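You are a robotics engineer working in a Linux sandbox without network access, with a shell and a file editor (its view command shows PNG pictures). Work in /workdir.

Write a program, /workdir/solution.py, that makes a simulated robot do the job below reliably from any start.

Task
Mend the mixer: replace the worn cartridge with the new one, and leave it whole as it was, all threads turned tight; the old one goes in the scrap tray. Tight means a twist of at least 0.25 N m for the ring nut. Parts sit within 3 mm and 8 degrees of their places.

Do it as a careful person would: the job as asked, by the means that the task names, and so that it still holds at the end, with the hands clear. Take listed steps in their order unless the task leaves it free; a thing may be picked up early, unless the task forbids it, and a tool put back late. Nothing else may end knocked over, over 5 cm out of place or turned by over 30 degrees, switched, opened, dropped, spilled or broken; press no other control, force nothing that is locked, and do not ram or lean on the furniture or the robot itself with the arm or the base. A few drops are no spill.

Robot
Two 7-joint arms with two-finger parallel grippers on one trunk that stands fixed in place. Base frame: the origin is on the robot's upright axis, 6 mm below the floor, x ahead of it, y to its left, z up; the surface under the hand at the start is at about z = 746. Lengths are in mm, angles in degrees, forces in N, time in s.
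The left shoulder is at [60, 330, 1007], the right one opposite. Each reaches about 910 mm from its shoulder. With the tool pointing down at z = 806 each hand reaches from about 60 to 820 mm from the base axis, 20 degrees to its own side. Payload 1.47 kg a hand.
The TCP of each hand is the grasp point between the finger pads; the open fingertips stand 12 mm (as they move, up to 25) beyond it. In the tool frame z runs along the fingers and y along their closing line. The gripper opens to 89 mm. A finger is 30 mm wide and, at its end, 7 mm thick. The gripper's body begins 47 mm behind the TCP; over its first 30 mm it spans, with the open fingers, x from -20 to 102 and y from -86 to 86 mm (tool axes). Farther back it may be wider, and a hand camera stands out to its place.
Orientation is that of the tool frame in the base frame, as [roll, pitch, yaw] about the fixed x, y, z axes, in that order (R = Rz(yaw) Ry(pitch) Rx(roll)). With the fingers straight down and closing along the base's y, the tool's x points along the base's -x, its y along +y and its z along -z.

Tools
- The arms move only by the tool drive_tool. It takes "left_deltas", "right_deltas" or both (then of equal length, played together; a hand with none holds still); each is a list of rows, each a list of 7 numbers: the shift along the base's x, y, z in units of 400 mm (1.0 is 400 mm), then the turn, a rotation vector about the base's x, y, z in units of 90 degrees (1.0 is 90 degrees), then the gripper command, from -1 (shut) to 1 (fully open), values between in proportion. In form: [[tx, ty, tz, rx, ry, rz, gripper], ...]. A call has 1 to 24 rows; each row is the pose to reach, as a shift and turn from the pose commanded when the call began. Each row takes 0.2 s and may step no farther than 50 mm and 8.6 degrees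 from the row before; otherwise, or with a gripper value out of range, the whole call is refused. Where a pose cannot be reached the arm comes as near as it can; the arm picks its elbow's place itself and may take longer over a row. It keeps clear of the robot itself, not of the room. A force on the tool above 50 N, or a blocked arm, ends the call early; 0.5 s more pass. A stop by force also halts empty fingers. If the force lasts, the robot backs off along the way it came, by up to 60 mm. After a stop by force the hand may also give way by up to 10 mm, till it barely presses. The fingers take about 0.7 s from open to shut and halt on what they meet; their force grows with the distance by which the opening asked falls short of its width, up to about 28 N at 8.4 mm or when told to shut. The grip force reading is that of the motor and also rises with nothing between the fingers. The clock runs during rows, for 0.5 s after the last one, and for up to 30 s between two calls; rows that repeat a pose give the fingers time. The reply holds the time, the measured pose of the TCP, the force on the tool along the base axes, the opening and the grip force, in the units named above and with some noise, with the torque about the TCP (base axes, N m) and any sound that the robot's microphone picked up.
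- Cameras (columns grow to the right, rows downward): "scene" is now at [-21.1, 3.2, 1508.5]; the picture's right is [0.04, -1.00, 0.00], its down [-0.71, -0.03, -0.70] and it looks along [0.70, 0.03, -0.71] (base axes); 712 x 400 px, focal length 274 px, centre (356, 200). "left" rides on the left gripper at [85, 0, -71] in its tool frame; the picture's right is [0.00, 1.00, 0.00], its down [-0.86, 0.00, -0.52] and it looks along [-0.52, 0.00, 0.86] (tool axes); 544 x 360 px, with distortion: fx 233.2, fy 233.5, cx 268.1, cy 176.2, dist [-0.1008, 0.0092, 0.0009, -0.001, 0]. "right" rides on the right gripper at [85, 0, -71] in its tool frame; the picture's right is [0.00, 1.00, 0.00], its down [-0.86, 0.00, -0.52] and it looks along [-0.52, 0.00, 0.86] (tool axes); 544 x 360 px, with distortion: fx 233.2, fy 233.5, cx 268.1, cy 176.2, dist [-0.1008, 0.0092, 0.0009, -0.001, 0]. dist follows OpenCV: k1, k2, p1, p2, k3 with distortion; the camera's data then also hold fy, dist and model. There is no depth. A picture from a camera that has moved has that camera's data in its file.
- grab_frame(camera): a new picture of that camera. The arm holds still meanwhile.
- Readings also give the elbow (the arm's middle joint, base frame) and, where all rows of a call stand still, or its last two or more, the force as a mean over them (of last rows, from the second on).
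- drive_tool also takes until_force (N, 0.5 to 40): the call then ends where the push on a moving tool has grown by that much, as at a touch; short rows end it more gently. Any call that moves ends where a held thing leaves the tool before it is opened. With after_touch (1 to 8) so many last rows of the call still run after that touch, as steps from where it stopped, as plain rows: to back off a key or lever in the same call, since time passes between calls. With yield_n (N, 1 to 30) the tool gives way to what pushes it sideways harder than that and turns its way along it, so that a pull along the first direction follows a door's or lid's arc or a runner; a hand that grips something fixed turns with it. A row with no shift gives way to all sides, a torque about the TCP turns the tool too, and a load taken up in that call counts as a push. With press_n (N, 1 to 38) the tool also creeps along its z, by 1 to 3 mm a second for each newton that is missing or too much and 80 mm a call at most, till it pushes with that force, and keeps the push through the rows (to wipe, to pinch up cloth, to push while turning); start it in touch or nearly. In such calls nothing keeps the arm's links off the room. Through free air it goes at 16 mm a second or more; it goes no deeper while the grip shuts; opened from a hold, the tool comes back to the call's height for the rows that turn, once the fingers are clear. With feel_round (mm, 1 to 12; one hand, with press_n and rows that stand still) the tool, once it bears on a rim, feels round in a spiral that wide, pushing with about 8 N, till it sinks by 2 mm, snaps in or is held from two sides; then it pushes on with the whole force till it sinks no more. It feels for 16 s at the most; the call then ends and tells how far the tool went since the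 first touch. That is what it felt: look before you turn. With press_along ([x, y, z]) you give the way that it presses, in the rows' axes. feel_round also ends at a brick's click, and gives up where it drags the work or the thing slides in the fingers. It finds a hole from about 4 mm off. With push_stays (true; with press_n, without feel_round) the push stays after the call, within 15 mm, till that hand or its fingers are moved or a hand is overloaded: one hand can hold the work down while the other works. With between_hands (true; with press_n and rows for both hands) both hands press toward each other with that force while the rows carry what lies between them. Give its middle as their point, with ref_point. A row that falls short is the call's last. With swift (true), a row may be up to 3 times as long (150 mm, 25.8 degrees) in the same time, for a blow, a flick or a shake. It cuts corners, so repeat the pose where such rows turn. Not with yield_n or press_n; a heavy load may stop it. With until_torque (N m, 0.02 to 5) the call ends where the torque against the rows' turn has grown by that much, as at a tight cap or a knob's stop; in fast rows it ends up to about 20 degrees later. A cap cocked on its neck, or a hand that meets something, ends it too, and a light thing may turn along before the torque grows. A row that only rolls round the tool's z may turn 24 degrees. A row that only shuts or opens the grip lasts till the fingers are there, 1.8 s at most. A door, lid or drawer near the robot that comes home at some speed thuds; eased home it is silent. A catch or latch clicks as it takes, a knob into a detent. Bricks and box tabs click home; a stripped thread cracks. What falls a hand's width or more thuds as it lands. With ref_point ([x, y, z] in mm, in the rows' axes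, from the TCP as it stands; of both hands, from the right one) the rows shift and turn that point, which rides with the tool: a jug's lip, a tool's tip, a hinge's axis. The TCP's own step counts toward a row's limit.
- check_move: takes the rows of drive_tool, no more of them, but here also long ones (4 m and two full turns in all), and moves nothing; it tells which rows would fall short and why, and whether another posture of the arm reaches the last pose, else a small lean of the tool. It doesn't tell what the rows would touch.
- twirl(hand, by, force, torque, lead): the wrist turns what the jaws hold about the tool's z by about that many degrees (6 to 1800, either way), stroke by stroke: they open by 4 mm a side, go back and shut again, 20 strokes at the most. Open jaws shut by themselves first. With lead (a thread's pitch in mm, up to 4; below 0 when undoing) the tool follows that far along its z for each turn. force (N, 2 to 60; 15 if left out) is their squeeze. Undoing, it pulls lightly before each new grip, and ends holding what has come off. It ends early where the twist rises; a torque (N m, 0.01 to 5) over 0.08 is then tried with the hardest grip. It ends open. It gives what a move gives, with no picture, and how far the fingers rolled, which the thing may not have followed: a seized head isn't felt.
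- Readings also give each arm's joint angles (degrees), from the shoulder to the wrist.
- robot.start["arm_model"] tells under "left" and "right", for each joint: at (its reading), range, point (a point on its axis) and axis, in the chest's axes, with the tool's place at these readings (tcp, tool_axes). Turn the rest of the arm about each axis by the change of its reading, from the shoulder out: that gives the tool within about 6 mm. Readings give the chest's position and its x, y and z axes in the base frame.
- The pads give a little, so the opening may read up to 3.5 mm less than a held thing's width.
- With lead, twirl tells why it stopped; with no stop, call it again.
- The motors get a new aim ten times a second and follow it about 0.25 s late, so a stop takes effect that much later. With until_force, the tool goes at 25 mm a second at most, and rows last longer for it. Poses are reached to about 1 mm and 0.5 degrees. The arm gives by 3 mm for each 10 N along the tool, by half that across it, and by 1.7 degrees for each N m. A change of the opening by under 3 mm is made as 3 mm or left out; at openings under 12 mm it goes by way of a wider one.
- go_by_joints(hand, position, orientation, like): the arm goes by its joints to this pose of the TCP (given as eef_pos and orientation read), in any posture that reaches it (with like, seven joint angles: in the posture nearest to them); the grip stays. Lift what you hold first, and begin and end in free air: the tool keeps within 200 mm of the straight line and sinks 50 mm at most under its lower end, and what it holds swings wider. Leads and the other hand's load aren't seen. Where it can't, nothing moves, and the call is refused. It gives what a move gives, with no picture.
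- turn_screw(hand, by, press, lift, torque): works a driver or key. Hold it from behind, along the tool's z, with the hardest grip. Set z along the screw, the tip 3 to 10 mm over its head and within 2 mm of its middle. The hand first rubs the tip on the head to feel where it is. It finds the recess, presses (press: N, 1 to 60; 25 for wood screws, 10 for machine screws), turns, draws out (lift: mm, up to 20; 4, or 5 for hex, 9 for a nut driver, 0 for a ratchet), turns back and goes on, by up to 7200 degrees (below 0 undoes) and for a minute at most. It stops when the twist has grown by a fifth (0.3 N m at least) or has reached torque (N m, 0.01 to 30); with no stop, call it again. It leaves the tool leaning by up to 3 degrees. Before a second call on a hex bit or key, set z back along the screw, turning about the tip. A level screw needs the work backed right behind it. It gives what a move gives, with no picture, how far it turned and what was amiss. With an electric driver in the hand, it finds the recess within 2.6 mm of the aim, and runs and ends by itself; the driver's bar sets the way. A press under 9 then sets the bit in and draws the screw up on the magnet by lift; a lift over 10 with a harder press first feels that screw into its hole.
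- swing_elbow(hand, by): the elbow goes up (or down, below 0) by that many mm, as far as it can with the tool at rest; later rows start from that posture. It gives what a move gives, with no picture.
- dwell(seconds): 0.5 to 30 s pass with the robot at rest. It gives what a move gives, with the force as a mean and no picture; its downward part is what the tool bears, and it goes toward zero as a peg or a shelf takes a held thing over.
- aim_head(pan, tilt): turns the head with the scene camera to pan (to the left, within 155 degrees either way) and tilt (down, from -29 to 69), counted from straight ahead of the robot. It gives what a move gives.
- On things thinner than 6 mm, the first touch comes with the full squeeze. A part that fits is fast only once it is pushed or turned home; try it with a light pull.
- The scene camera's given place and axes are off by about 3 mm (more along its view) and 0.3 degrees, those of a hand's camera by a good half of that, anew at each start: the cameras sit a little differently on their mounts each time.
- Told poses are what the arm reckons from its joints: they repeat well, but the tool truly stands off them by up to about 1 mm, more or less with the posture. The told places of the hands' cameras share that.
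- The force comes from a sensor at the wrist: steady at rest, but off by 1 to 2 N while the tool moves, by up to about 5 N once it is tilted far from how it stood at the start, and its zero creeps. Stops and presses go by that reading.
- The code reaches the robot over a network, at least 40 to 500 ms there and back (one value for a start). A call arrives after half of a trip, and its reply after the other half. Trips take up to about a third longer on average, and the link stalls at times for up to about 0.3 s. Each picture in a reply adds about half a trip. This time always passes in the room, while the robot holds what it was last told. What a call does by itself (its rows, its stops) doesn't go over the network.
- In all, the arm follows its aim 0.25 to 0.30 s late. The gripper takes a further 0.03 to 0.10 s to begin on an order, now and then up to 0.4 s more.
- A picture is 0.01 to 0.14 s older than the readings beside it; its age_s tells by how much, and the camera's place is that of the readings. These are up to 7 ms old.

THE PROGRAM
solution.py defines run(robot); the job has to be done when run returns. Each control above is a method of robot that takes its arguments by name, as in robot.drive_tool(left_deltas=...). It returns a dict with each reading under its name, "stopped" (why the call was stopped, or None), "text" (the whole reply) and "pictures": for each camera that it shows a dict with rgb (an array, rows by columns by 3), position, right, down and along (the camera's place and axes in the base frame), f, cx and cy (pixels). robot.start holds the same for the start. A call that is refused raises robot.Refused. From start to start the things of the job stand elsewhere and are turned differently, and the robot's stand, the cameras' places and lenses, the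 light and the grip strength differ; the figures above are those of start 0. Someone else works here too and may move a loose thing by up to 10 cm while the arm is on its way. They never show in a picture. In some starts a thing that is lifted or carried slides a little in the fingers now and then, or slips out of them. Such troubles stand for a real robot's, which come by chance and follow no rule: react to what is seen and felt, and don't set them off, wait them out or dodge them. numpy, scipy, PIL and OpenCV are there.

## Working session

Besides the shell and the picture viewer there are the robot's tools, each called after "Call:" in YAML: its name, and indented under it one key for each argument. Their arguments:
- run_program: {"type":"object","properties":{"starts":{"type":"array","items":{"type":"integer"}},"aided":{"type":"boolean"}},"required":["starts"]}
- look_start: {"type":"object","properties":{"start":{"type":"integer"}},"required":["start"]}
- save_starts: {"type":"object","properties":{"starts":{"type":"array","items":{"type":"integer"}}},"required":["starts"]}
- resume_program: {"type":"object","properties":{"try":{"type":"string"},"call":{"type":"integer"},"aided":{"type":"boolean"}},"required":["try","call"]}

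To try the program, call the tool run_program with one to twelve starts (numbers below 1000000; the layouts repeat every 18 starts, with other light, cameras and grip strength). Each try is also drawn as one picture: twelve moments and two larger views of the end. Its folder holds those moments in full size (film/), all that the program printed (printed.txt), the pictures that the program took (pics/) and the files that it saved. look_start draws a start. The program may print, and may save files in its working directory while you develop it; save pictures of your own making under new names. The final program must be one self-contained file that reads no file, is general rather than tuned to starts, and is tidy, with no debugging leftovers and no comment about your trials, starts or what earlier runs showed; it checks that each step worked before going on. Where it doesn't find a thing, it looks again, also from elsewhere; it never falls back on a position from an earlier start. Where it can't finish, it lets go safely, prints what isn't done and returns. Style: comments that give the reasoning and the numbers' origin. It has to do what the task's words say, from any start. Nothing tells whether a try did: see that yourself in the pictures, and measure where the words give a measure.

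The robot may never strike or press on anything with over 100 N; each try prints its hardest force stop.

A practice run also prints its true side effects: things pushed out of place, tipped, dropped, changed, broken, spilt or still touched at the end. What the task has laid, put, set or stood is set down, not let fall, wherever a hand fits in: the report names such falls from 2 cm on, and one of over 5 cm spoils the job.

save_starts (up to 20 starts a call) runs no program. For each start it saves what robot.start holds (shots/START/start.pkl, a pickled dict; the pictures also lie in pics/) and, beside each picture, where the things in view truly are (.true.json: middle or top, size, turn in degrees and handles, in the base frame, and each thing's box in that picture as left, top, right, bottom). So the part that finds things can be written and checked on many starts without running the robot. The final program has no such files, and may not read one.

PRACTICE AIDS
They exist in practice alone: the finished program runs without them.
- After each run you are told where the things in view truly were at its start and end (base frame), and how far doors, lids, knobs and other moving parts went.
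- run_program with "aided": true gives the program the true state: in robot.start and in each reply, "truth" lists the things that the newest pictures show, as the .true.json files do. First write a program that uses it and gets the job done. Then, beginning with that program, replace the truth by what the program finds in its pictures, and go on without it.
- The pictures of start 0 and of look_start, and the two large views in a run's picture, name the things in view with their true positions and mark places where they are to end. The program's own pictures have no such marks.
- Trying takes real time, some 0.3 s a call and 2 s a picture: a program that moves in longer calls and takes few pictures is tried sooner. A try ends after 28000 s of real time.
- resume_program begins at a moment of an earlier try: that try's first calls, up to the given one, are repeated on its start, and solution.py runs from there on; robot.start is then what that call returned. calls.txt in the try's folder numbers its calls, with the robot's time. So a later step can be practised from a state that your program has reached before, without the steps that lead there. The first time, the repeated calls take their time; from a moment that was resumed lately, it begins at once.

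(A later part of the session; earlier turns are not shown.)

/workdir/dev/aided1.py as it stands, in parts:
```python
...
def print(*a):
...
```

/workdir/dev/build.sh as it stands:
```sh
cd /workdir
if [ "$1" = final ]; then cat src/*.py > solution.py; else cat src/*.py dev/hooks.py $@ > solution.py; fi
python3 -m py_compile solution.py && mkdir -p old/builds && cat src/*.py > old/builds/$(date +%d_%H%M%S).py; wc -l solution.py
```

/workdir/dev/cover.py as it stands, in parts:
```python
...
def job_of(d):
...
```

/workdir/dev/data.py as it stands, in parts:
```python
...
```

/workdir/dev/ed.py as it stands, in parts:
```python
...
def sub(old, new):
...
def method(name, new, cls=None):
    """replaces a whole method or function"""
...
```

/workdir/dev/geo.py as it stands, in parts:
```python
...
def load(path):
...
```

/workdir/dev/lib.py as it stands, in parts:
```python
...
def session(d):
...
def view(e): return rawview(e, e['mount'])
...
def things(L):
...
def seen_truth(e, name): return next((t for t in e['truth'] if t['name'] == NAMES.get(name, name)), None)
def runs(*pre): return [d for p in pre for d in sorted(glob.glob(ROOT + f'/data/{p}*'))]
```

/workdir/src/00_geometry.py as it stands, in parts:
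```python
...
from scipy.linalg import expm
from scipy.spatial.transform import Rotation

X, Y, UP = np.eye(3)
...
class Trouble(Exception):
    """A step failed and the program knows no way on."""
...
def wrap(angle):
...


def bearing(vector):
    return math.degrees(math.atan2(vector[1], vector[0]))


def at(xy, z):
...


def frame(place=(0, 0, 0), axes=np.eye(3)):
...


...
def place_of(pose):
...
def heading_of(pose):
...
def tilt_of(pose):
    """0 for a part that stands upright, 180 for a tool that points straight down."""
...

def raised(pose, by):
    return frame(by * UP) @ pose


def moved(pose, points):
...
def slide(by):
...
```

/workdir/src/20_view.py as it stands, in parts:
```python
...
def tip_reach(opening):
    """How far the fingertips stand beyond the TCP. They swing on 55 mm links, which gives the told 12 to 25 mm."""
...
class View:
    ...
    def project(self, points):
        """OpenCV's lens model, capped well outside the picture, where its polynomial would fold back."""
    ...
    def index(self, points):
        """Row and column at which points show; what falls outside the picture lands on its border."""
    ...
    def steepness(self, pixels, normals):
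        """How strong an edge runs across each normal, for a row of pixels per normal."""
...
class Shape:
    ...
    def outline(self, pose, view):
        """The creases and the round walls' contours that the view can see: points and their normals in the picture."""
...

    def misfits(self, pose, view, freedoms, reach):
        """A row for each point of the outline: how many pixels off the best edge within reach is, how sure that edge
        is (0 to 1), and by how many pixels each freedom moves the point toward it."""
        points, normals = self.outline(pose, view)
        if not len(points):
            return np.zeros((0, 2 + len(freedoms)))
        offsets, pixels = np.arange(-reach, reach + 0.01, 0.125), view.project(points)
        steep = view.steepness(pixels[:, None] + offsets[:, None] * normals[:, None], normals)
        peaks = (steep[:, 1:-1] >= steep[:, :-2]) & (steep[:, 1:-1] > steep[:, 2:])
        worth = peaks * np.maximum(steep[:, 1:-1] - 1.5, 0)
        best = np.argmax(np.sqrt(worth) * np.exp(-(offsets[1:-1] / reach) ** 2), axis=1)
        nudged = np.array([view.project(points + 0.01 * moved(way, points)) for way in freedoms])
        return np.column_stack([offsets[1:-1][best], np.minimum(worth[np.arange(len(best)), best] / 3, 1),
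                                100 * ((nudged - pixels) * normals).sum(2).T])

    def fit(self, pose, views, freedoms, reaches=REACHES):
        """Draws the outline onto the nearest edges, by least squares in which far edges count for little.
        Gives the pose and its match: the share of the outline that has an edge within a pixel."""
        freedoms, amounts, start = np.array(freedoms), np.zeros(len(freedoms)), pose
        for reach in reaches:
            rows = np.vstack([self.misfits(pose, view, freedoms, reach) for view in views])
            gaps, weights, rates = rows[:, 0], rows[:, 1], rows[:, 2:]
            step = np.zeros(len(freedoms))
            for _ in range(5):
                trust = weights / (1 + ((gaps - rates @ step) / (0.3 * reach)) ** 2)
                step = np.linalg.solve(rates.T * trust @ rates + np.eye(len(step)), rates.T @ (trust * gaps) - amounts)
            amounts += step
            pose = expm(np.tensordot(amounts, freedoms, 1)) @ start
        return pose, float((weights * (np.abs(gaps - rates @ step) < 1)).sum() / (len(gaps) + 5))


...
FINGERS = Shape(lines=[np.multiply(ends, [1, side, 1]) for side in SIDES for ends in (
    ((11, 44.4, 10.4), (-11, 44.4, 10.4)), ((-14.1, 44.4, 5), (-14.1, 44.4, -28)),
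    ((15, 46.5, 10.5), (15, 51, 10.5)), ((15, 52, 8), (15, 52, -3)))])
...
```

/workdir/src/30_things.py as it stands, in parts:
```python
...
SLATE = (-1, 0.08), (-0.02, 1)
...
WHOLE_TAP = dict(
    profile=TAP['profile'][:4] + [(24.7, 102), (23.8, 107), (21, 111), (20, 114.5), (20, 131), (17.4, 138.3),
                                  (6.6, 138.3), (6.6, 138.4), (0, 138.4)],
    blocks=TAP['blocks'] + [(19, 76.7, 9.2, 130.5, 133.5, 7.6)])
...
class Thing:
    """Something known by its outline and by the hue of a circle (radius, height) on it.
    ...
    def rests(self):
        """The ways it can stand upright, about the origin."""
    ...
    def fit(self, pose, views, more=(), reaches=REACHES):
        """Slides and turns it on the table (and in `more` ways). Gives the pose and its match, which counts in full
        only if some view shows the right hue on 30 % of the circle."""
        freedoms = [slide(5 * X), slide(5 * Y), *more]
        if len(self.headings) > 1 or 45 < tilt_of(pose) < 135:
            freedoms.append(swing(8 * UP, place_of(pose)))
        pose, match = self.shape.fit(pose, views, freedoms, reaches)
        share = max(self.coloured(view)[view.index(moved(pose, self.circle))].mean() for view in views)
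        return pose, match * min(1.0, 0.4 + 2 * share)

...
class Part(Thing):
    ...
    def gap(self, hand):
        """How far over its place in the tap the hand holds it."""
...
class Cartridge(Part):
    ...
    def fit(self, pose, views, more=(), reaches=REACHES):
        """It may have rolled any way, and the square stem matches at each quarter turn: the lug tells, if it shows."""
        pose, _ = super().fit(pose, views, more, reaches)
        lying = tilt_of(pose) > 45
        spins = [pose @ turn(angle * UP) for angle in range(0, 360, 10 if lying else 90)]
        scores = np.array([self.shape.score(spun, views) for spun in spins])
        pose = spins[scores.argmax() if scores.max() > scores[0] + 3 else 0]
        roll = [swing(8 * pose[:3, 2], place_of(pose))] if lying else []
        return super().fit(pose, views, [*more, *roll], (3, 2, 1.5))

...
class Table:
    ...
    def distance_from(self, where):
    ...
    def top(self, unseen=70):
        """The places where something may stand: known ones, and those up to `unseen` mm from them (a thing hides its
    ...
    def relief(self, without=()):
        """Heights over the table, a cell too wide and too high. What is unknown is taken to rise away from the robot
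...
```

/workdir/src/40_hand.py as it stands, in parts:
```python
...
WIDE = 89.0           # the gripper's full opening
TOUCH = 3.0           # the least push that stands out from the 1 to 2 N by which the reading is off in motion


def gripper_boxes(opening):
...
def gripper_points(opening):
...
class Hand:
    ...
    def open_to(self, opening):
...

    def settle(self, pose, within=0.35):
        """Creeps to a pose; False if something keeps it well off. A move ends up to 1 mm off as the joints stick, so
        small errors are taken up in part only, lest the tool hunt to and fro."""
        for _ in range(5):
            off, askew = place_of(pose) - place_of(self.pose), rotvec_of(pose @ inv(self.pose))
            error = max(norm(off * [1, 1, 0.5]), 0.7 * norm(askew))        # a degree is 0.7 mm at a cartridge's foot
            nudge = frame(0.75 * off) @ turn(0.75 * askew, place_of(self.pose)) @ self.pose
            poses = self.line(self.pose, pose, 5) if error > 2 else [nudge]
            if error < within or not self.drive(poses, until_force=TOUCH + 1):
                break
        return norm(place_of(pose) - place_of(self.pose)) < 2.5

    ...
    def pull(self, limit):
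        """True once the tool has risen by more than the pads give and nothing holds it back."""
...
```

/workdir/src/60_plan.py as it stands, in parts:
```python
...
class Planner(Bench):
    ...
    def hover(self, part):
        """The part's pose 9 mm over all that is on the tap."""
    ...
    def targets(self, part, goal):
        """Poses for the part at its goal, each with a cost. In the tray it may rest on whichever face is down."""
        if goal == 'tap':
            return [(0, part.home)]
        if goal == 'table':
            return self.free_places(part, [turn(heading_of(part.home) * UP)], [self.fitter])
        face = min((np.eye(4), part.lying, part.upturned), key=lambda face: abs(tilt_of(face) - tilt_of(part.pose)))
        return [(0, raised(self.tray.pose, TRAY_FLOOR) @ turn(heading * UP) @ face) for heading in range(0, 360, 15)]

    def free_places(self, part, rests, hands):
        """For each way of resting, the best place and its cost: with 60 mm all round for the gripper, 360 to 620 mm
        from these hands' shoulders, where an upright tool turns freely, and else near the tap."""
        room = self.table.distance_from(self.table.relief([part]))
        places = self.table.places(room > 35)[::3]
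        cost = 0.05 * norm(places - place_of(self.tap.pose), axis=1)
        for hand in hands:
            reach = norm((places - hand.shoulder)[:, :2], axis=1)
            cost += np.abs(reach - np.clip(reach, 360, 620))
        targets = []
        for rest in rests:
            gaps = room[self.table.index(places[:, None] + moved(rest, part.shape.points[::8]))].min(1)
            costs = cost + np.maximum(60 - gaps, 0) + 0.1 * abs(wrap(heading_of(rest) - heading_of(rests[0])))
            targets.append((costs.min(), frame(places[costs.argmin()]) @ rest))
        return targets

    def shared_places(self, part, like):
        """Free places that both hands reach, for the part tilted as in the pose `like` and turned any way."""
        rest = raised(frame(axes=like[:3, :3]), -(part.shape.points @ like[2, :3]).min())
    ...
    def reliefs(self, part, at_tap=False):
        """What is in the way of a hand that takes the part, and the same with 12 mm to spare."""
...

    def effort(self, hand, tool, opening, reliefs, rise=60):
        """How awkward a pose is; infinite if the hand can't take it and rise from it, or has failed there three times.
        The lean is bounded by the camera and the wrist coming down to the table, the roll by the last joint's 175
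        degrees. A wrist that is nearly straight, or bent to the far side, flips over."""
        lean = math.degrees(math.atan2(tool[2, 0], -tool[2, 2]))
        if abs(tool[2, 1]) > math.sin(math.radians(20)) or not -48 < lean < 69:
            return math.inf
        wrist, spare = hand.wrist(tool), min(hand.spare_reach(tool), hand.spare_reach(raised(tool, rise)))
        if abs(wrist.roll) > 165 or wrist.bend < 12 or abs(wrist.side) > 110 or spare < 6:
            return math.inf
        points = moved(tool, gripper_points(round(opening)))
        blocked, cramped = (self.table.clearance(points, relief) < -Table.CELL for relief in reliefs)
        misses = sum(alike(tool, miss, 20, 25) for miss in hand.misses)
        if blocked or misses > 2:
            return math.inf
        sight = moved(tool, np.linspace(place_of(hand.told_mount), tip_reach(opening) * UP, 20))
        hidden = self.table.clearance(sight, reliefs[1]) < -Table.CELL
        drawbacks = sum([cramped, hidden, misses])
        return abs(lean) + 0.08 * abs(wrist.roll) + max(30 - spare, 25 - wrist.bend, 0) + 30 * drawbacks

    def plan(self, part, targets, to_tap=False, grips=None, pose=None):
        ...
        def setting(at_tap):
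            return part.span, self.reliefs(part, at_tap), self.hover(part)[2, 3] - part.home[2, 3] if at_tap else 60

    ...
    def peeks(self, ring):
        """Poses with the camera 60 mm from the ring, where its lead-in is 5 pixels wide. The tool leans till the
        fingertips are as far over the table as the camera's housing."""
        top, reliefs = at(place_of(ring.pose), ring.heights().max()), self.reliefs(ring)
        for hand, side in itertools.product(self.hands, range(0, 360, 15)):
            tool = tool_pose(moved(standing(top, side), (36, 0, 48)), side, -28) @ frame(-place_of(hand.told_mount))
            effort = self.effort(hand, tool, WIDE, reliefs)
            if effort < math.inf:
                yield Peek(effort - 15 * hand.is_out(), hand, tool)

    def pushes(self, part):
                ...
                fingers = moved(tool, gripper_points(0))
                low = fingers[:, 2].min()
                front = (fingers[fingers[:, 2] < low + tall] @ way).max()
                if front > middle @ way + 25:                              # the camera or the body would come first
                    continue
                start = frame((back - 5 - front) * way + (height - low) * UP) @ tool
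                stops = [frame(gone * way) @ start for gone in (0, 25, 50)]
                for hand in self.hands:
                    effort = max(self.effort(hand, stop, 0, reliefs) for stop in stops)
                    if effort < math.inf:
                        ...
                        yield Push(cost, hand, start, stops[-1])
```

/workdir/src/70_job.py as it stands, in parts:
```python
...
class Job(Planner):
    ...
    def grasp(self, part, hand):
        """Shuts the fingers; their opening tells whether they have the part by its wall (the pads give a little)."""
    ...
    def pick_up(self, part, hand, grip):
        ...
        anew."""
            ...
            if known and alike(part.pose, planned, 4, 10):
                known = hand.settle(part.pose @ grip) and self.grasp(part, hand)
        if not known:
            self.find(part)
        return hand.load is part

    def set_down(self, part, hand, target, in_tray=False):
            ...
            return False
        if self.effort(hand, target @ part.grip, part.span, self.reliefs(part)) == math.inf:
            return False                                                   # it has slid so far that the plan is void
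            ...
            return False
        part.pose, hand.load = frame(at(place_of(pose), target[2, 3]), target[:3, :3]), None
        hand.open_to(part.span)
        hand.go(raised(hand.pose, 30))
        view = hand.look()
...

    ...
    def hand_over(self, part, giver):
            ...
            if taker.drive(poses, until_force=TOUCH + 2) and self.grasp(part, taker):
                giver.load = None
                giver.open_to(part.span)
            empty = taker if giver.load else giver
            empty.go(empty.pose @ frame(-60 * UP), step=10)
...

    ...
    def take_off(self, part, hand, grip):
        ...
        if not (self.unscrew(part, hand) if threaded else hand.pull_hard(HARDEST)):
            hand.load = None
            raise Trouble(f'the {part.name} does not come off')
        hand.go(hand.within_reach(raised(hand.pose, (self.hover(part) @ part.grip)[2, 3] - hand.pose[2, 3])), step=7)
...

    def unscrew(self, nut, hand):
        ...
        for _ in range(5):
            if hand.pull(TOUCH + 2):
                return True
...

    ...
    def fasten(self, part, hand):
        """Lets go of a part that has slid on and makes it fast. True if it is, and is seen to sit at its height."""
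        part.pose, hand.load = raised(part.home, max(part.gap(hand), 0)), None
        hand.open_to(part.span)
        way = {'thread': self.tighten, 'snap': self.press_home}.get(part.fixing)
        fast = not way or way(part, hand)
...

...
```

View /workdir/pics/m.png

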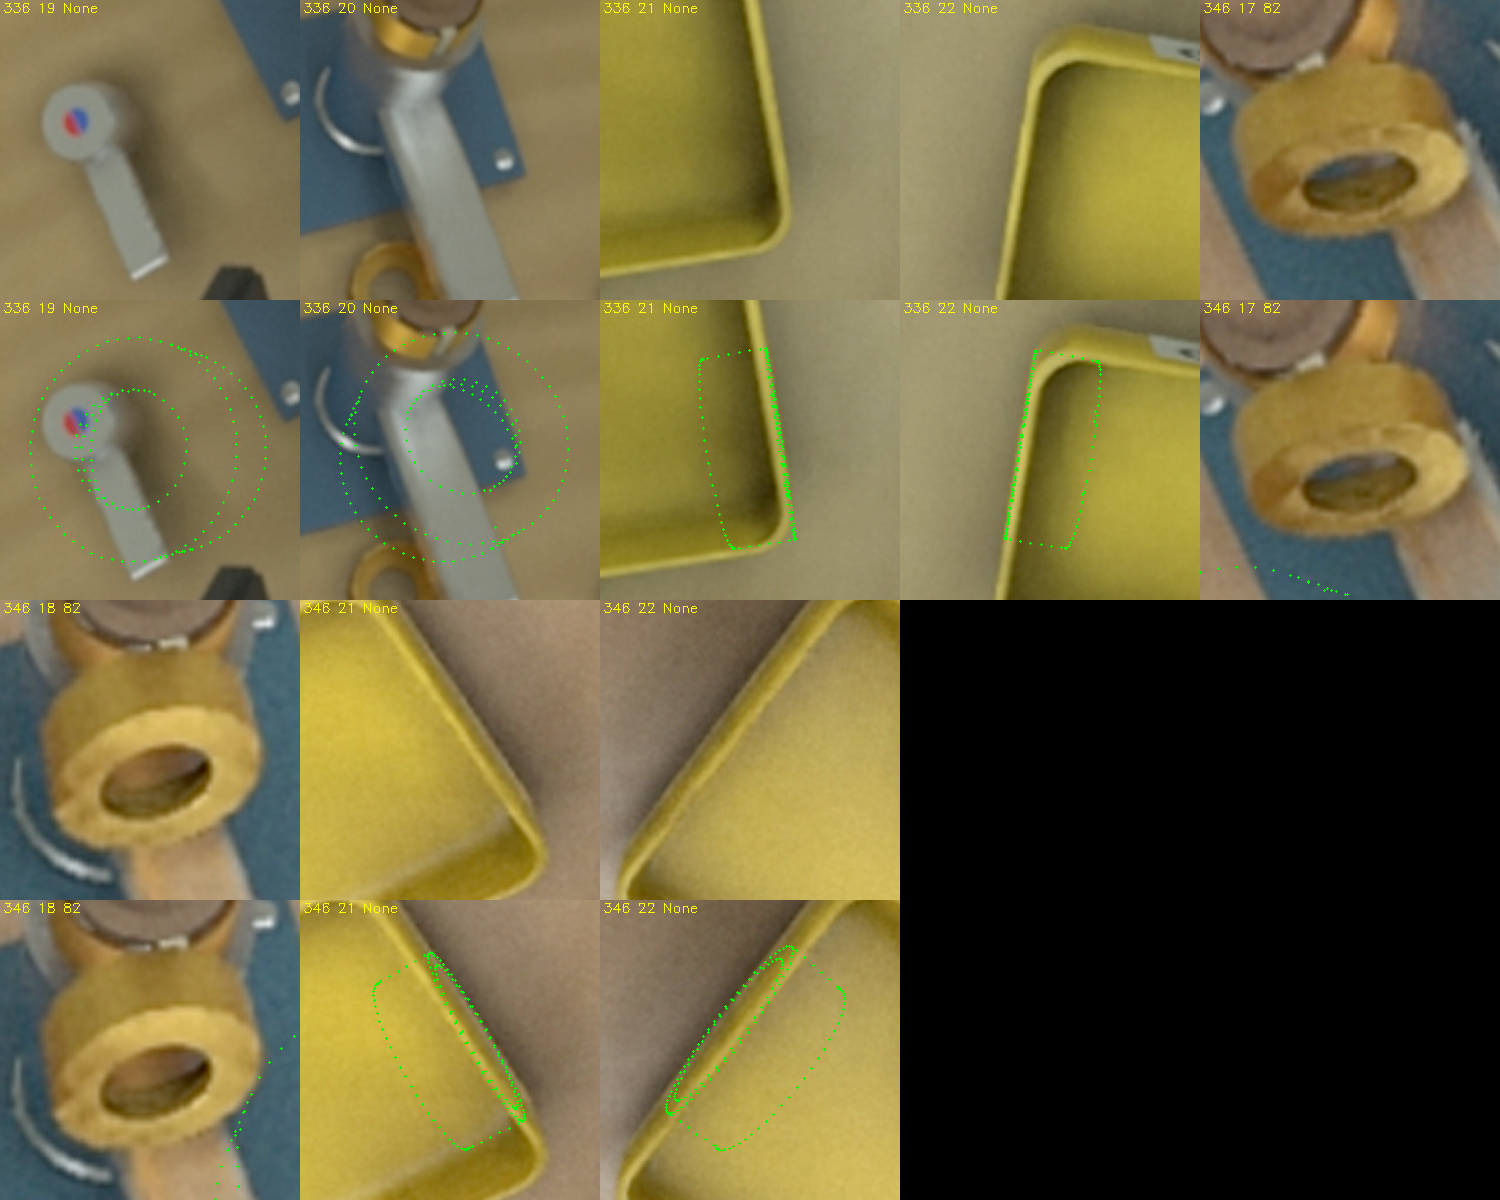

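```bash
cd /workdir; cp -r src old/src_before_crowd; python3 - <<'E'
import sys; sys.path.insert(0,'dev')
from ed import *
method('misfits','''
    def misfits(self, pose, view, freedoms, reach):
        """A row for each point of the outline: its share in its piece of the picture (a circle that is seen edge-on
        piles up on one line), how many pixels off the best edge within reach is, how sure that edge is (0 to 1), and
        by how many pixels each freedom moves the point toward it."""
        points, normals = self.outline(pose, view)
        if not len(points):
            return np.zeros((0, 3 + len(freedoms)))
        offsets, pixels = np.arange(-reach, reach + 0.01, 0.125), view.project(points)
        piece = 0.7 * self.SPACING * view.focal[0] / norm(points.mean(0) - view.eye)
        shares = 1 / np.maximum(1 - cdist(pixels, pixels) / piece, 0).sum(1)
        steep = view.steepness(pixels[:, None] + offsets[:, None] * normals[:, None], normals)
        peaks = (steep[:, 1:-1] >= steep[:, :-2]) & (steep[:, 1:-1] > steep[:, 2:])
        worth = peaks * np.maximum(steep[:, 1:-1] - 1.5, 0)
        best = np.argmax(np.sqrt(worth) * np.exp(-(offsets[1:-1] / reach) ** 2), axis=1)
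        nudged = np.array([view.project(points + 0.01 * moved(way, points)) for way in freedoms])
        return np.column_stack([shares, offsets[1:-1][best], np.minimum(worth[np.arange(len(best)), best] / 3, 1),
                                100 * ((nudged - pixels) * normals).sum(2).T])
''')
sub('''            gaps, weights, rates = rows[:, 0], rows[:, 1], rows[:, 2:]''','''            (shares, gaps, weights), rates = rows[:, :3].T, rows[:, 3:]''')
sub('''float((weights * (np.abs(gaps - rates @ step) < 1)).sum() / (len(gaps) + 5))''','''float(shares @ (weights * (np.abs(gaps - rates @ step) < 1)) / (shares.sum() + 5))''')
sub('''from scipy.spatial.transform import Rotation
''','''from scipy.spatial.distance import cdist
from scipy.spatial.transform import Rotation
''')
E
cd dev; sed -n 1,60p cover.py | cut -c1-170; grep -n "SRC" lib.py
```

```text
"""planning coverage for fallen parts"""
from lib import *
import random, time
class R: pass
def job_of(d):
    L=session(d); r=R(); r.start=pickle.load(open(ROOT+'/shots/0/start.pkl','rb')); j=Job(r)
    e=next(e for e in L if 'new cartridge' in e['poses']); j.table.level=e['level']; j.table.chart([view(x) for x in L[:6]])
    T=things(L); j.tap,j.tray,j.fitter=T['tap'],T['scrap tray'],j.hands[1]
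    for n,t in T.items():
        t.pose=np.array(e['poses'][n])
        if isinstance(t,Part):
            t.home=raised(np.array(e['poses']['tap']),t.seat)
            if n!='new cartridge': t.pose=t.home
    for t in T.values(): j.table.enter(t)
    return j,T
def sample(j,T,name,face):
    order=['lever','dome','stop ring','ring nut','worn cartridge']
    for k,n in enumerate(order): T[n].pose=T[n].home if k>order.index(name) else standing((300,600,j.table.level))
    p=T[name]; rel=cv2.erode(j.table.relief([p]),disc(3))
    while True:
        r,a=random.uniform(40,100),random.uniform(-130,130)
        P=frame(moved(j.tap.pose@turn(a*UP),r*X))@turn(random.uniform(0,360)*UP)@p.faces()[face]
        c=j.table.clearance(moved(P,p.shape.points),rel)
        if c>-7.5: p.pose=raised(P,3.7*(c<-3)); return p
if __name__=='__main__':
    random.seed(int(sys.argv[1])); F=[]; C=collections.defaultdict(collections.Counter)
    for d in runs('028')[int(sys.argv[1])%2::2]:
        j,T=job_of(d); out=[]
        j.take=lambda p,m: True
        j.hand_over=lambda p,h: out.append('pass')
        j.set_down=lambda p,h,t,*a: out.append('up' if tilt_of(t)<5 else 'aslies')
        def push(p):
            c,h,a,b=min(j.pushes(p),key=lambda x:x[0],default=[math.inf]*4)
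            if c==math.inf: out.append('FAIL')
            else: out.append('push'); p.pose=frame(0.9*(place_of(b)-place_of(a)))@p.pose
        j.push_out=push
        for name,face in (('lever',0),('lever',1),('dome',0),('dome',1),('stop ring',0),('ring nut',2),('worn cartridge',1)):
            for _ in range(4):
                p=sample(j,T,name,face)
                if name=='lever' and face==1: p.pose=p.pose@turn(random.choice((-98,98))*UP)
                out.clear()
                while len(out)<4 and (not out or out[-1]=='push'): j.rearrange(p)
                C[name,face]['+'.join(out)]+=1
                if out[-1] in('FAIL','push'): F.append((d,name,{n:t.pose for n,t in T.items()})); print(d[-3:],name,face,place_of(inv(j.tap.pose)@p.pose).round(),round(he
    for k,v in C.items(): print(k,dict(v))
    pickle.dump(F,open(f'/tmp/fail{sys.argv[1]}.pkl','wb'))
6:for f in sorted(glob.glob(ROOT + '/' + os.environ.get('SRC', 'src') + '/*.py')):
```

```bash
cd /workdir; sed -i 's/piece = 0.7 \* self.SPACING/piece = self.SPACING/' src/20_view.py; cd dev; cat > t37.py <<'E'
"""match of logged poses (confirm pairs, checks, regards, survey)"""
from cover import *
out={}
for d in runs('040','042','043','044','045','060','061','064'):
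    try: L=session(d); T=things(L)
    except Exception: continue
    n=collections.Counter()
    for k,e in enumerate(L[:-2]):
        kind,_,name=e['tag'].split('/')[-1].partition(' ')
        if k==0:
            P=next(x for x in L if 'new cartridge' in x['poses'])['poses']; V=[view(x) for x in L[:6]]
            for nm in ('scrap tray','new cartridge'): out[f'{d[-12:]} {k}|survey|{nm}']=T[nm].fit(np.array(P[nm]),V)[1]
            W=Thing('tap', WHOLE_TAP, SLATE, (48, 4), range(0, 360, 6), L[-1]['scale'])
            out[f'{d[-12:]} {k}|survey|tap']=W.fit(np.array(P['tap']),V,[slide(3*UP)])[1]
            out[f'{d[-12:]} {k}|close|tap']=W.fit(np.array(P['tap']),[view(x) for x in L[6:9]])[1]
            for x in L[0],L[3]:
                v=view(x); v.cover=np.zeros_like(v.cover); out[f'{d[-12:]} {x["side"]}|mount|fingers']=FINGERS.fit(v.tool,[v],[slide(6*a) for a in (X,Y,UP)],(4,3,2,2))[1]
        if name not in T: continue
        if kind=='confirm' and L[k+1]['tag']==e['tag'] and name in L[k+2]['poses'] and L[k+2]['poses'][name]!=e['poses'].get(name):
            P=np.array(L[k+2]['poses'][name]); out[f'{d[-12:]} {k}|confirm t{90*round(tilt_of(P)/90)}|{name}']=T[name].fit(P,[view(e),view(L[k+1])])[1]
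        elif e['load']==name and n[name,1]<2:
            n[name,1]+=1; v=view(e); P=v.tool@inv(np.array(e['grip'])); out[f'{d[-12:]} {k}|regard|{name}']=T[name].shape.fit(P,[v],[slide(X),slide(Y),slide(UP)])[1]
        elif kind in('pick_up','set_down') and not e['load'] and n[name,0]<3 and L[k+1]['poses'][name]!=e['poses'][name]:
            n[name,0]+=1; out[f'{d[-12:]} {k}|check|{name}']=T[name].fit(np.array(L[k+1]['poses'][name]),[view(e)])[1]
json.dump(out,open(sys.argv[1],'w'))
E
(SRC=old/src_before_crowd timeout 570 python3 t37.py /tmp/m_old.json &) ; time timeout 570 python3 t37.py /tmp/m_new.json; sleep 3; cat > t38.py <<'E'
import json,collections,numpy as np
A,B=(json.load(open(f'/tmp/m_{x}.json')) for x in ('old','new')); G=collections.defaultdict(list)
for k in A: G[k.split('|',1)[1]].append((A[k],B[k],k.split('|')[0]))
for g,v in sorted(G.items()):
    a,b=np.array([x[:2] for x in v]).T; print('%-28s n%3d'%(g,len(v)),np.percentile(a,[0,5,50]).round(2),np.percentile(b,[0,5,50]).round(2),'d',np.percentile(b-a,[0,50,100]).round(2), [(round(x[0],2),round(x[1],2),x[2][9:]) for x in v] if len(v)<5 else '')
E
python3 t38.py
```

```text
check|dome                   n200 [0.   0.   0.71] [0.  0.  0.7] d [-0.04 -0.01  0.03] 
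check|lever                  n191 [0.   0.   0.81] [0.   0.   0.78] d [-0.09 -0.03  0.04] 
check|new cartridge          n112 [0.   0.59 0.77] [0.   0.56 0.74] d [-0.11 -0.03  0.05] 
check|ring nut               n143 [0.   0.76 0.82] [0.   0.77 0.84] d [-0.01  0.01  0.04] 
check|stop ring              n163 [0.   0.84 0.9 ] [0.   0.85 0.91] d [-0.01  0.01  0.03] 
check|worn cartridge         n 92 [0.55 0.61 0.71] [0.47 0.55 0.68] d [-0.11 -0.04  0.07] 
close|tap                    n 84 [0.54 0.63 0.7 ] [0.53 0.63 0.69] d [-0.02 -0.    0.02] 
confirm t0|dome              n 51 [0.49 0.53 0.66] [0.49 0.53 0.67] d [-0.05  0.    0.03] 
confirm t0|lever             n 68 [0.46 0.5  0.66] [0.41 0.49 0.65] d [-0.05 -0.01  0.03] 
confirm t0|new cartridge     n  3 [0.66 0.66 0.67] [0.62 0.62 0.66] d [-0.03 -0.02 -0.01] [(0.67, 0.66, '220 24'), (0.73, 0.72, '223 23'), (0.66, 0.62, '231 23')]
confirm t0|ring nut          n 13 [0.63 0.65 0.86] [0.64 0.67 0.83] d [-0.04 -0.01  0.06] 
confirm t0|scrap tray        n  2 [0.64 0.65 0.71] [0.62 0.63 0.69] d [-0.02 -0.02 -0.01] [(0.77, 0.76, '213 21'), (0.64, 0.62, '230 66')]
confirm t0|stop ring         n 43 [0.75 0.79 0.88] [0.76 0.8  0.89] d [-0.01  0.01  0.03] 
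confirm t0|worn cartridge    n  7 [0.49 0.51 0.62] [0.46 0.48 0.66] d [-0.03  0.    0.04] 
confirm t180|dome            n 27 [0.69 0.71 0.74] [0.69 0.7  0.75] d [-0.03  0.    0.04] 
confirm t180|lever           n 16 [0.47 0.55 0.64] [0.46 0.49 0.62] d [-0.08 -0.02  0.01] 
confirm t180|ring nut        n  1 [0.66 0.66 0.66] [0.64 0.64 0.64] d [-0.03 -0.03 -0.03] [(0.66, 0.64, '340 25')]
confirm t90|dome             n  6 [0.53 0.54 0.65] [0.37 0.38 0.65] d [-0.17 -0.    0.01] 
confirm t90|lever            n 10 [0.47 0.48 0.54] [0.41 0.45 0.54] d [-0.11 -0.    0.09] 
confirm t90|new cartridge    n  7 [0.66 0.67 0.75] [0.69 0.7  0.78] d [0.02 0.03 0.06] 
confirm t90|ring nut         n  2 [0.49 0.5  0.58] [0.42 0.43 0.46] d [-0.17 -0.12 -0.07] [(0.68, 0.51, '336 21'), (0.49, 0.42, '346 21')]
confirm t90|worn cartridge   n  4 [0.53 0.54 0.59] [0.57 0.57 0.61] d [0.   0.03 0.04] [(0.58, 0.62, '335 29'), (0.6, 0.6, '339 37'), (0.53, 0.57, '343 25'), (0.6, 0.64, '346 25')]
mount|fingers                n168 [0.87 0.87 0.89] [0.85 0.85 0.88] d [-0.02 -0.02 -0.01] 
regard|dome                  n138 [0.46 0.6  0.74] [0.48 0.61 0.74] d [-0.03  0.    0.02] 
regard|lever                 n133 [0.13 0.54 0.77] [0.12 0.5  0.74] d [-0.1  -0.03  0.05] 
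regard|new cartridge         n 63 [0.4  0.54 0.74] [0.48 0.5  0.68] d [-0.11 -0.06  0.09] 
regard|ring nut              n 96 [0.15 0.67 0.74] [0.13 0.68 0.77] d [-0.04  0.02  0.04] 
regard|stop ring             n109 [0.63 0.75 0.87] [0.66 0.76 0.87] d [-0.03 -0.    0.03] 
regard|worn cartridge        n 68 [0.35 0.58 0.72] [0.29 0.52 0.66] d [-0.14 -0.05  0.05] 
survey|new cartridge         n 84 [0.5  0.55 0.66] [0.44 0.49 0.62] d [-0.08 -0.03  0.01] 
survey|scrap tray            n 84 [0.58 0.64 0.72] [0.58 0.64 0.72] d [-0. -0.  0.] 
survey|tap                   n 84 [0.58 0.6  0.71] [0.58 0.6  0.71] d [-0.03 -0.    0.02] 
real	5m25.962s
user	5m8.573s
sys	0m1.319s
```

```bash
cd /workdir; cp old/src_before_crowd/*.py src/; cd dev; python3 - <<'E'
from cover import *
A,B=(json.load(open(f'/tmp/m_{x}.json')) for x in ('old','new'))
for key in A:
    a,kind,name=key.split('|')
    if kind=='confirm t90' and 'cart' not in name:
        d,k=a.split(); k=int(k); L=session(runs(d)[0]); P=np.array(L[k+2]['poses'][name]); T=things(L)[name]; t=seen_truth(L[k],name)
        asp=[[round(float(abs(moved(inv(P),view(e).eye)[2]-z)/norm(view(e).eye-place_of(P))),2) for z in (0,T.crown/2,T.crown)] for e in L[k:k+2]]
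        print(a,name,round(A[key],2),round(B[key],2),asp,t and (t.get('tilt'),round(norm(moved(P,T.tall/2*UP)-t['centre']))))
E
```

```text
042_start201 11 lever 0.53 0.62 [[0.36, 0.32, 0.27], [0.03, 0.01, 0.06]] (90, 30)
044_start220 253 lever 0.5 0.51 [[0.3, 0.37, 0.44], [0.39, 0.34, 0.28]] (90, 29)
044_start223 77 lever 0.52 0.49 [[0.13, 0.21, 0.28], [0.43, 0.36, 0.28]] (90, 29)
044_start224 33 dome 0.7 0.69 [[0.12, 0.02, 0.08], [0.48, 0.38, 0.28]] (90, 1)
044_start227 49 lever 0.61 0.67 [[0.39, 0.32, 0.24], [0.25, 0.17, 0.09]] (90, 30)
044_start227 61 lever 0.62 0.61 [[0.21, 0.29, 0.38], [0.44, 0.37, 0.29]] (90, 31)
044_start229 79 lever 0.56 0.53 [[0.4, 0.32, 0.25], [0.24, 0.32, 0.4]] (90, 31)
044_start230 45 lever 0.61 0.61 [[0.21, 0.27, 0.32], [0.48, 0.41, 0.34]] (90, 29)
045_start220 25 dome 0.65 0.65 [[0.23, 0.34, 0.45], [0.5, 0.4, 0.3]] (90, 2)
045_start223 29 dome 0.67 0.69 [[0.21, 0.32, 0.44], [0.49, 0.39, 0.29]] (90, 1)
045_start224 21 dome 0.66 0.66 [[0.11, 0.2, 0.3], [0.07, 0.16, 0.25]] (90, 1)
045_start224 37 dome 0.53 0.37 [[0.01, 0.08, 0.14], [0.02, 0.05, 0.11]] (142, 505)
045_start227 59 lever 0.56 0.55 [[0.4, 0.33, 0.25], [0.31, 0.39, 0.47]] (90, 30)
045_start229 76 lever 0.52 0.41 [[0.09, 0.04, 0.01], [0.0, 0.05, 0.09]] (21, 126)
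045_start230 33 dome 0.57 0.43 [[0.13, 0.19, 0.25], [0.0, 0.06, 0.13]] (90, 917)
064_start336 21 ring nut 0.68 0.51 [[0.12, 0.07, 0.02], [0.1, 0.05, 0.01]] None
064_start339 15 lever 0.47 0.51 [[0.18, 0.13, 0.08], [0.29, 0.35, 0.4]] (90, 31)
064_start346 21 ring nut 0.49 0.42 [[0.13, 0.17, 0.21], [0.16, 0.21, 0.26]] None
```

```bash
cd /workdir; python3 - <<'E'
import sys; sys.path.insert(0,'dev')
from ed import *
method('misfits','''
    def misfits(self, pose, view, freedoms, reach):
        """A row for each point of the outline: how much it counts, how many pixels off the best edge within reach is,
        how sure that edge is (0 to 1), and by how many pixels each freedom moves the point toward it.
        The circles of a lying part may show edge-on and pile up on one line, which then counts only once."""
        points, normals = self.outline(pose, view)
        if not len(points):
            return np.zeros((0, 3 + len(freedoms)))
        offsets, pixels, counts = np.arange(-reach, reach + 0.01, 0.125), view.project(points), np.ones(len(points))
        if lies(pose):
            spacing = self.SPACING * view.focal[0] / norm(points.mean(0) - view.eye)
            counts /= np.maximum(1 - cdist(pixels, pixels) / spacing, 0).sum(1)
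        steep = view.steepness(pixels[:, None] + offsets[:, None] * normals[:, None], normals)
        peaks = (steep[:, 1:-1] >= steep[:, :-2]) & (steep[:, 1:-1] > steep[:, 2:])
        worth = peaks * np.maximum(steep[:, 1:-1] - 1.5, 0)
        best = np.argmax(np.sqrt(worth) * np.exp(-(offsets[1:-1] / reach) ** 2), axis=1)
        nudged = np.array([view.project(points + 0.01 * moved(way, points)) for way in freedoms])
        return np.column_stack([counts, offsets[1:-1][best], np.minimum(worth[np.arange(len(best)), best] / 3, 1),
                                100 * ((nudged - pixels) * normals).sum(2).T])
''')
sub('''            gaps, weights, rates = rows[:, 0], rows[:, 1], rows[:, 2:]''','''            (counts, gaps, weights), rates = rows[:, :3].T, rows[:, 3:]''')
sub('''float((weights * (np.abs(gaps - rates @ step) < 1)).sum() / (len(gaps) + 5))''','''float(counts @ (weights * (np.abs(gaps - rates @ step) < 1)) / (counts.sum() + 5))''')
sub('''from scipy.spatial.transform import Rotation
''','''from scipy.spatial.distance import cdist
from scipy.spatial.transform import Rotation
''')
sub('''def raised(pose, by):''','''def lies(pose):
    return 45 < tilt_of(pose) < 135


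def raised(pose, by):''')
sub("or 45 < tilt_of(pose) < 135:","or lies(pose):")
sub('''        lying = tilt_of(pose) > 45
''','')
sub("10 if lying else 90","10 if lies(pose) else 90")
sub("place_of(pose))] if lying else []","place_of(pose))] if lies(pose) else []")

# closed fingers too
sub('''    def effort(self, hand, tool, opening, reliefs, rise=60):
        """How awkward a pose is; infinite if the hand can't take it and rise from it, or has failed there three times.
        The lean is bounded by the camera and the wrist coming down to the table, the roll by the last joint's 175
        degrees. A wrist that is nearly straight, or bent to the far side, flips over."""''',
'''    def effort(self, hand, tool, openings, reliefs, rise=60):
        """How awkward a pose is; infinite if the hand can't take it at all these openings and rise from it, or has
        failed there three times. The lean is bounded by the camera and the wrist coming down to the table, the roll by
        the last joint's 175 degrees. A wrist that is nearly straight, or bent to the far side, flips over."""''')
sub('''        points = moved(tool, gripper_points(round(opening)))
        blocked''','''        points = moved(tool, np.vstack([gripper_points(round(opening)) for opening in openings]))
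        blocked''')
sub("tip_reach(opening) * UP, 20))","tip_reach(max(openings)) * UP, 20))")
sub('''            return part.span, self.reliefs(part, at_tap), self.hover(part)[2, 3] - part.home[2, 3] if at_tap else 60''',
'''            rise = self.hover(part)[2, 3] - part.home[2, 3] if at_tap else 60
            return (part.span, part.width), self.reliefs(part, at_tap), rise''')
sub("self.effort(hand, tool, WIDE, reliefs)","self.effort(hand, tool, [WIDE], reliefs)")
sub("self.effort(hand, stop, 0, reliefs)","self.effort(hand, stop, [0], reliefs)")
sub("self.effort(hand, target @ part.grip, part.span, self.reliefs(part))","self.effort(hand, target @ part.grip, [part.span], self.reliefs(part))")

# light pull after a table grip
sub('''                known = hand.settle(part.pose @ grip) and self.grasp(part, hand)
        if not known:
''','''                known = hand.settle(part.pose @ grip) and self.grasp(part, hand) and hand.pull(LIGHT)
        if not known:
            if hand.load:                                                  # the fingers have shut on something fixed
                hand.release()
''')
sub('''    def settle(self, pose, within=0.35):''','''    def release(self):
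        opening, self.load = self.load.span, None
        self.open_to(opening)

    def settle(self, pose, within=0.35):''')
sub("hand.pull(TOUCH + 2)","hand.pull(LIGHT)")
sub('''off in motion
''','''off in motion
LIGHT = 5.0           # a pull that lifts any loose part and harms nothing that is fast
''')
sub('''        part.pose, hand.load = frame(at(place_of(pose), target[2, 3]), target[:3, :3]), None
        hand.open_to(part.span)
''','''        part.pose = frame(at(place_of(pose), target[2, 3]), target[:3, :3])
        hand.release()
''')
sub('''                giver.load = None
                giver.open_to(part.span)
''','''                giver.release()
''')
sub('''        part.pose, hand.load = raised(part.home, max(part.gap(hand), 0)), None
        hand.open_to(part.span)
''','''        part.pose = raised(part.home, max(part.gap(hand), 0))
        hand.release()
''')
sub('''            hand.load = None
            raise Trouble(f'the {part.name} does not come off')''','''            hand.release()
            raise Trouble(f'the {part.name} does not come off')''')

# parking sector
sub('''        from these hands' shoulders, where an upright tool turns freely, and else near the tap."""''',
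'''        from these hands' shoulders, where an upright tool turns freely, and else near the tap, but 45 degrees off the
        spout: what falls on or under that is hard to get back."""''')
sub('''        cost = 0.05 * norm(places - place_of(self.tap.pose), axis=1)
''','''        ahead, aside, _ = moved(inv(self.tap.pose), places).T
        cost = 0.05 * np.hypot(ahead, aside) + 0.5 * np.maximum(45 - np.degrees(np.abs(np.arctan2(aside, ahead))), 0)
''')
E
awk 'length>120' src/*.py; sh dev/build.sh; cd dev; cat > t39.py <<'E'
from cover import *
for d in runs('060','061')[:]:
    j,T=job_of(d); out=[]
    for n in ('lever','dome','stop ring','ring nut'):
        p=T[n]; c,P=j.targets(p,'table')[0]; p.pose=P; q=moved(inv(j.tap.pose),place_of(P)); out.append('%4d,%4d c%2d a%4d'%(*place_of(P)[:2],c,bearing(q)))
    c,P=min(j.shared_places(T['worn cartridge'],p.home),key=lambda x:x[0]); q=moved(inv(j.tap.pose),place_of(P))
    print(d[-3:],place_of(j.tap.pose)[:2].round(),' | '.join(out),'|| %4d,%4d c%2d a%4d'%(*place_of(P)[:2],c,bearing(q)),'ymax',j.table.top(1)[:,1].max())
E
python3 t39.py
```

```text
1774 solution.py
312 [690. 224.]  673, 375 c 7 a -82 |  595,  18 c11 a  66 |  517, 402 c12 a -44 |  616, 471 c12 a -72 ||  493,   6 c14 a  48 ymax 657.0
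313 [669. 239.]  664, 390 c 7 a -90 |  499, 396 c11 a -45 |  607, 474 c12 a -77 |  547, 555 c16 a -71 ||  517, -81 c17 a  61 ymax 657.0
314 [669. 179.]  670, 327 c 7 a -92 |  550,  51 c 8 a  44 |  520, 315 c10 a -44 |  610, 417 c12 a -78 ||  544, -51 c13 a  58 ymax 657.0
315 [723. 163.]  679, 318 c 8 a -71 |  589,  36 c 9 a  45 |  673, 420 c13 a -76 |  532, 387 c14 a -47 ||  433,-105 c19 a  44 ymax 657.0
316 [719. 160.]  676, 321 c 8 a -69 |  583,  48 c 8 a  45 |  670, 423 c13 a -73 |  499, -27 c14 a  46 ||  442,-117 c19 a  50 ymax 657.0
317 [704. 302.]  655, 453 c 7 a -78 |  601, 549 c13 a -73 |  496, 429 c15 a -37 |  514, 624 c18 a -65 ||  511, -84 c21 a  57 ymax 657.0
318 [678.  74.]  658, 228 c 7 a -82 |  541, -60 c 9 a  44 |  502, 249 c12 a -44 |  604, 324 c13 a -73 ||  463,-135 c15 a  44 ymax 657.0
319 [706. 196.]  667, 348 c 7 a -78 |  661, 459 c13 a -83 |  511, 372 c13 a -45 |  505, -30 c15 a  44 ||  469,-129 c20 a  50 ymax 657.0
320 [719. 103.]  673, 246 c 7 a -79 |  676, 351 c12 a -87 |  520, 261 c12 a -45 |  562, 354 c14 a -64 ||  556, -42 c16 a  34 ymax 657.0
321 [686. 278.]  628, 426 c 7 a -74 |  634, 117 c 8 a  66 |  532,  84 c12 a  45 |  619, 531 c13 a -81 ||  463,  15 c17 a  43 ymax 657.0
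322 [699. 164.]  673, 312 c 7 a -76 |  628, 411 c12 a -70 |  526, 360 c13 a -45 |  529, 462 c17 a -56 ||  427, -75 c18 a  44 ymax 657.0
323 [686. 119.]  670, 273 c 7 a -85 |  562, -15 c 9 a  45 |  511, 285 c12 a -45 |  613, 369 c13 a -75 ||  499,-105 c14 a  48 ymax 657.0
313 [669. 238.]  664, 390 c 7 a -90 |  499, 396 c11 a -45 |  604, 474 c12 a -77 |  622, 573 c16 a -84 ||  523, -81 c17 a  62 ymax 657.0
324 [702. 110.]  661, 261 c 7 a -73 |  577,  -9 c 8 a  45 |  667, 360 c12 a -80 |  568, 354 c13 a -59 ||  508, -90 c13 a  47 ymax 657.0
325 [680. 137.]  667, 291 c 7 a -87 |  496, 306 c12 a -44 |  607, 381 c12 a -75 |  457, -99 c16 a  44 ||  526,  39 c17 a  30 ymax 657.0
326 [689. 208.]  679, 357 c 7 a -83 |  520, 393 c12 a -45 |  649, 450 c12 a -78 |  556, 498 c15 a -63 ||  445, -18 c16 a  45 ymax 657.0
327 [710. 128.]  676, 282 c 7 a -79 |  583,  -3 c 9 a  44 |  673, 381 c12 a -83 |  514, 315 c13 a -45 ||  517, -87 c14 a  46 ymax 657.0
328 [718.  90.]  673, 243 c 7 a -71 |  679, 351 c13 a -79 |  577, 330 c13 a -57 |  553,  -9 c15 a  33 ||  475, -96 c17 a  39 ymax 657.0
329 [677. 149.]  679, 303 c 7 a -91 |  514, 312 c11 a -45 |  628, 393 c12 a -79 |  463, -72 c15 a  45 ||  508,  69 c19 a  24 ymax 657.0
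330 [690. 224.]  676, 375 c 7 a -84 |  604,  33 c10 a  66 |  520, 396 c12 a -44 |  619, 468 c12 a -73 ||  499,   9 c14 a  49 ymax 657.0
331 [668. 238.]  658, 390 c 7 a -88 |  493, 396 c11 a -44 |  598, 474 c12 a -76 |  628, 570 c16 a -85 ||  520, -81 c17 a  62 ymax 657.0
332 [669. 180.]  658, 327 c 7 a -88 |  547,  45 c 9 a  45 |  508, 324 c11 a -44 |  604, 420 c12 a -77 ||  544, -57 c13 a  59 ymax 657.0
333 [723. 163.]  673, 318 c 8 a -69 |  592,  42 c 8 a  44 |  667, 420 c13 a -75 |  562, 411 c14 a -54 ||  433,-105 c19 a  44 ymax 657.0
334 [720. 161.]  670, 321 c 8 a -67 |  589,  39 c 8 a  48 |  670, 423 c13 a -73 |  496, -33 c14 a  46 ||  436,-120 c19 a  50 ymax 657.0
```

```bash
cd /workdir; python3 - <<'E'
import sys; sys.path.insert(0,'dev')
from ed import *
method('free_places','''
    def free_places(self, part, rests, hands):
        """For each way of resting, the best place and its cost: with 60 mm all round for the gripper, and 360 to 620 mm
        from these hands' shoulders, where an upright tool turns freely. The way there should be short, and keep off
        the spout and the table's ends, where a part that falls is hard to get back."""
        room = self.table.distance_from(self.table.relief([part]))
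        places = self.table.places(room > 35)[::3]
        ahead, aside, _ = moved(inv(self.tap.pose), places).T
        off_spout = np.degrees(np.arctan2(np.abs(aside), ahead))
        cost = 0.05 * np.hypot(ahead, aside) + 0.4 * beyond(off_spout, 40, 180) + 0.2 * beyond(places[:, 1], -450, 450)
        cost += sum(beyond(norm((places - hand.shoulder)[:, :2], axis=1), 360, 620) for hand in hands)
        targets = []
        for rest in rests:
            gaps = room[self.table.index(places[:, None] + moved(rest, part.shape.points[::8]))].min(1)
            costs = cost + np.maximum(60 - gaps, 0) + 0.1 * abs(wrap(heading_of(rest) - heading_of(rests[0])))
            targets.append((costs.min(), frame(places[costs.argmin()]) @ rest))
        return targets
'''.replace('beyond(','excess('))
sub('''def bearing(vector):''','''def excess(values, low, high):
    return np.abs(values - np.clip(values, low, high))


def bearing(vector):''')
E
awk 'length>120' src/*.py; cd dev; python3 t39.py | cut -c1-130 | head -13; python3 mkresume.py 064_start336 19 'ring nut' 6; cd ..; sh dev/build.sh dev/resume.py; grep -B1 -A3 "DROPPED set_down ring nut" runs/064_start336/log.txt | cut -c1-100
```

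```text
312 [690. 224.]  673, 375 c 7 a -82 |  595,  18 c11 a  66 |  517, 375 c11 a -40 |  487,   3 c15 a  48 ||  505, -99 c18 a  61 ymax 
313 [669. 239.]  664, 390 c 7 a -90 |  499, 369 c10 a -40 |  547, 465 c16 a -64 |  511, -84 c17 a  61 ||  409, -96 c21 a  49 ymax 
314 [669. 179.]  670, 327 c 7 a -92 |  550,  60 c 8 a  42 |  523, 291 c 9 a -39 |  607, 417 c12 a -77 ||  553, -45 c12 a  60 ymax 
315 [723. 163.]  679, 318 c 8 a -71 |  586,  51 c 8 a  41 |  670, 420 c13 a -76 |  514, 354 c14 a -40 ||  481,  27 c17 a  31 ymax 
316 [719. 160.]  676, 321 c 8 a -69 |  574,  60 c 8 a  40 |  664, 423 c13 a -72 |  490, -15 c14 a  43 ||  451,-114 c19 a  51 ymax 
317 [704. 302.]  619, 450 c 8 a -66 |  457, 402 c18 a -28 |  655, 150 c15 a  66 |  472, 195 c21 a  18 ||  412,   0 c21 a  39 ymax 
318 [678.  74.]  658, 228 c 7 a -82 |  544, -42 c 8 a  40 |  502, 222 c11 a -39 |  679, 333 c12 a -89 ||  472,-120 c14 a  43 ymax 
319 [706. 196.]  667, 348 c 7 a -78 |  496, 354 c13 a -40 |  664, 447 c12 a -83 |  496,  -3 c14 a  39 ||  490,-111 c18 a  51 ymax 
320 [719. 103.]  673, 246 c 7 a -79 |  511, 243 c12 a -40 |  679, 342 c12 a -87 |  550, -48 c13 a  34 ||  478,-126 c17 a  36 ymax 
321 [686. 278.]  628, 426 c 7 a -74 |  634, 117 c 8 a  66 |  526, 102 c11 a  41 |  463, 411 c14 a -36 ||  460,  30 c16 a  41 ymax 
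322 [699. 164.]  673, 312 c 7 a -76 |  628, 411 c12 a -70 |  523, 327 c12 a -39 |  520, 426 c15 a -52 ||  505,  84 c16 a  25 ymax 
323 [686. 119.]  670, 273 c 7 a -85 |  556,  -3 c 8 a  41 |  511, 258 c11 a -40 |  616, 369 c12 a -76 ||  502, -99 c14 a  48 ymax 
313 [669. 238.]  664, 390 c 7 a -90 |  499, 369 c10 a -40 |  547, 465 c16 a -64 |  514, -87 c18 a  61 ||  412, -93 c20 a  49 ymax 
1799 solution.py
 442 c125 p18       said: heard: thud
 442 c125 p18     DROPPED set_down ring nut [595.5 124.6 906.1] h-98.5 t0.8 from tap 97
 443 c126 p18    set_down ring nut RAISED Lost()
 443 c126 p18   advance ring nut RAISED Lost()
 454 c131 p20    sightings ring nut 0.61:601,-217,766:t89 0.44:582,90,758:t180 
```

Call:
resume_program:
  try: "064_start336"
  call: 126
  aided: true

```text
start 336: the program crashed; ended at 474 s after 10 calls; force stops 0; side effects: none; picture: runs/065_start336/film.png
truly, at the start (base frame, mm): new cartridge middle [745.0, -64.0, 779.0], turned 55.0 degrees; dome cover middle [678.0, 74.0, 844.0], turned -90.0 degrees; tap lever middle [648.0, 74.0, 877.0], turned -90.0 degrees; scrap top [666.0, -233.0, 747.0], turned -169.0 degrees
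truly, at the end (base frame, mm): 
Traceback (most recent call last):
  File "solution.py", line 1772, in run
    _run(_Spy(robot))
    ~~~~^^^^^^^^^^^^^
  File "solution.py", line 1793, in _run
    if j.advance(p, 'tap'): break
       ~~~~~~~~~^^^^^^^^^^
  File "solution.py", line 1674, in g
    r = f(self, *a, **k)
  File "solution.py", line 1353, in advance
    self.rearrange(part)
    ~~~~~~~~~~~~~~^^^^^^
  File "solution.py", line 1674, in g
    r = f(self, *a, **k)
  File "solution.py", line 1379, in rearrange
    raise Trouble(f'no hand can get at the {part.name}')
<run_path>.Trouble: no hand can get at the ring nut
```

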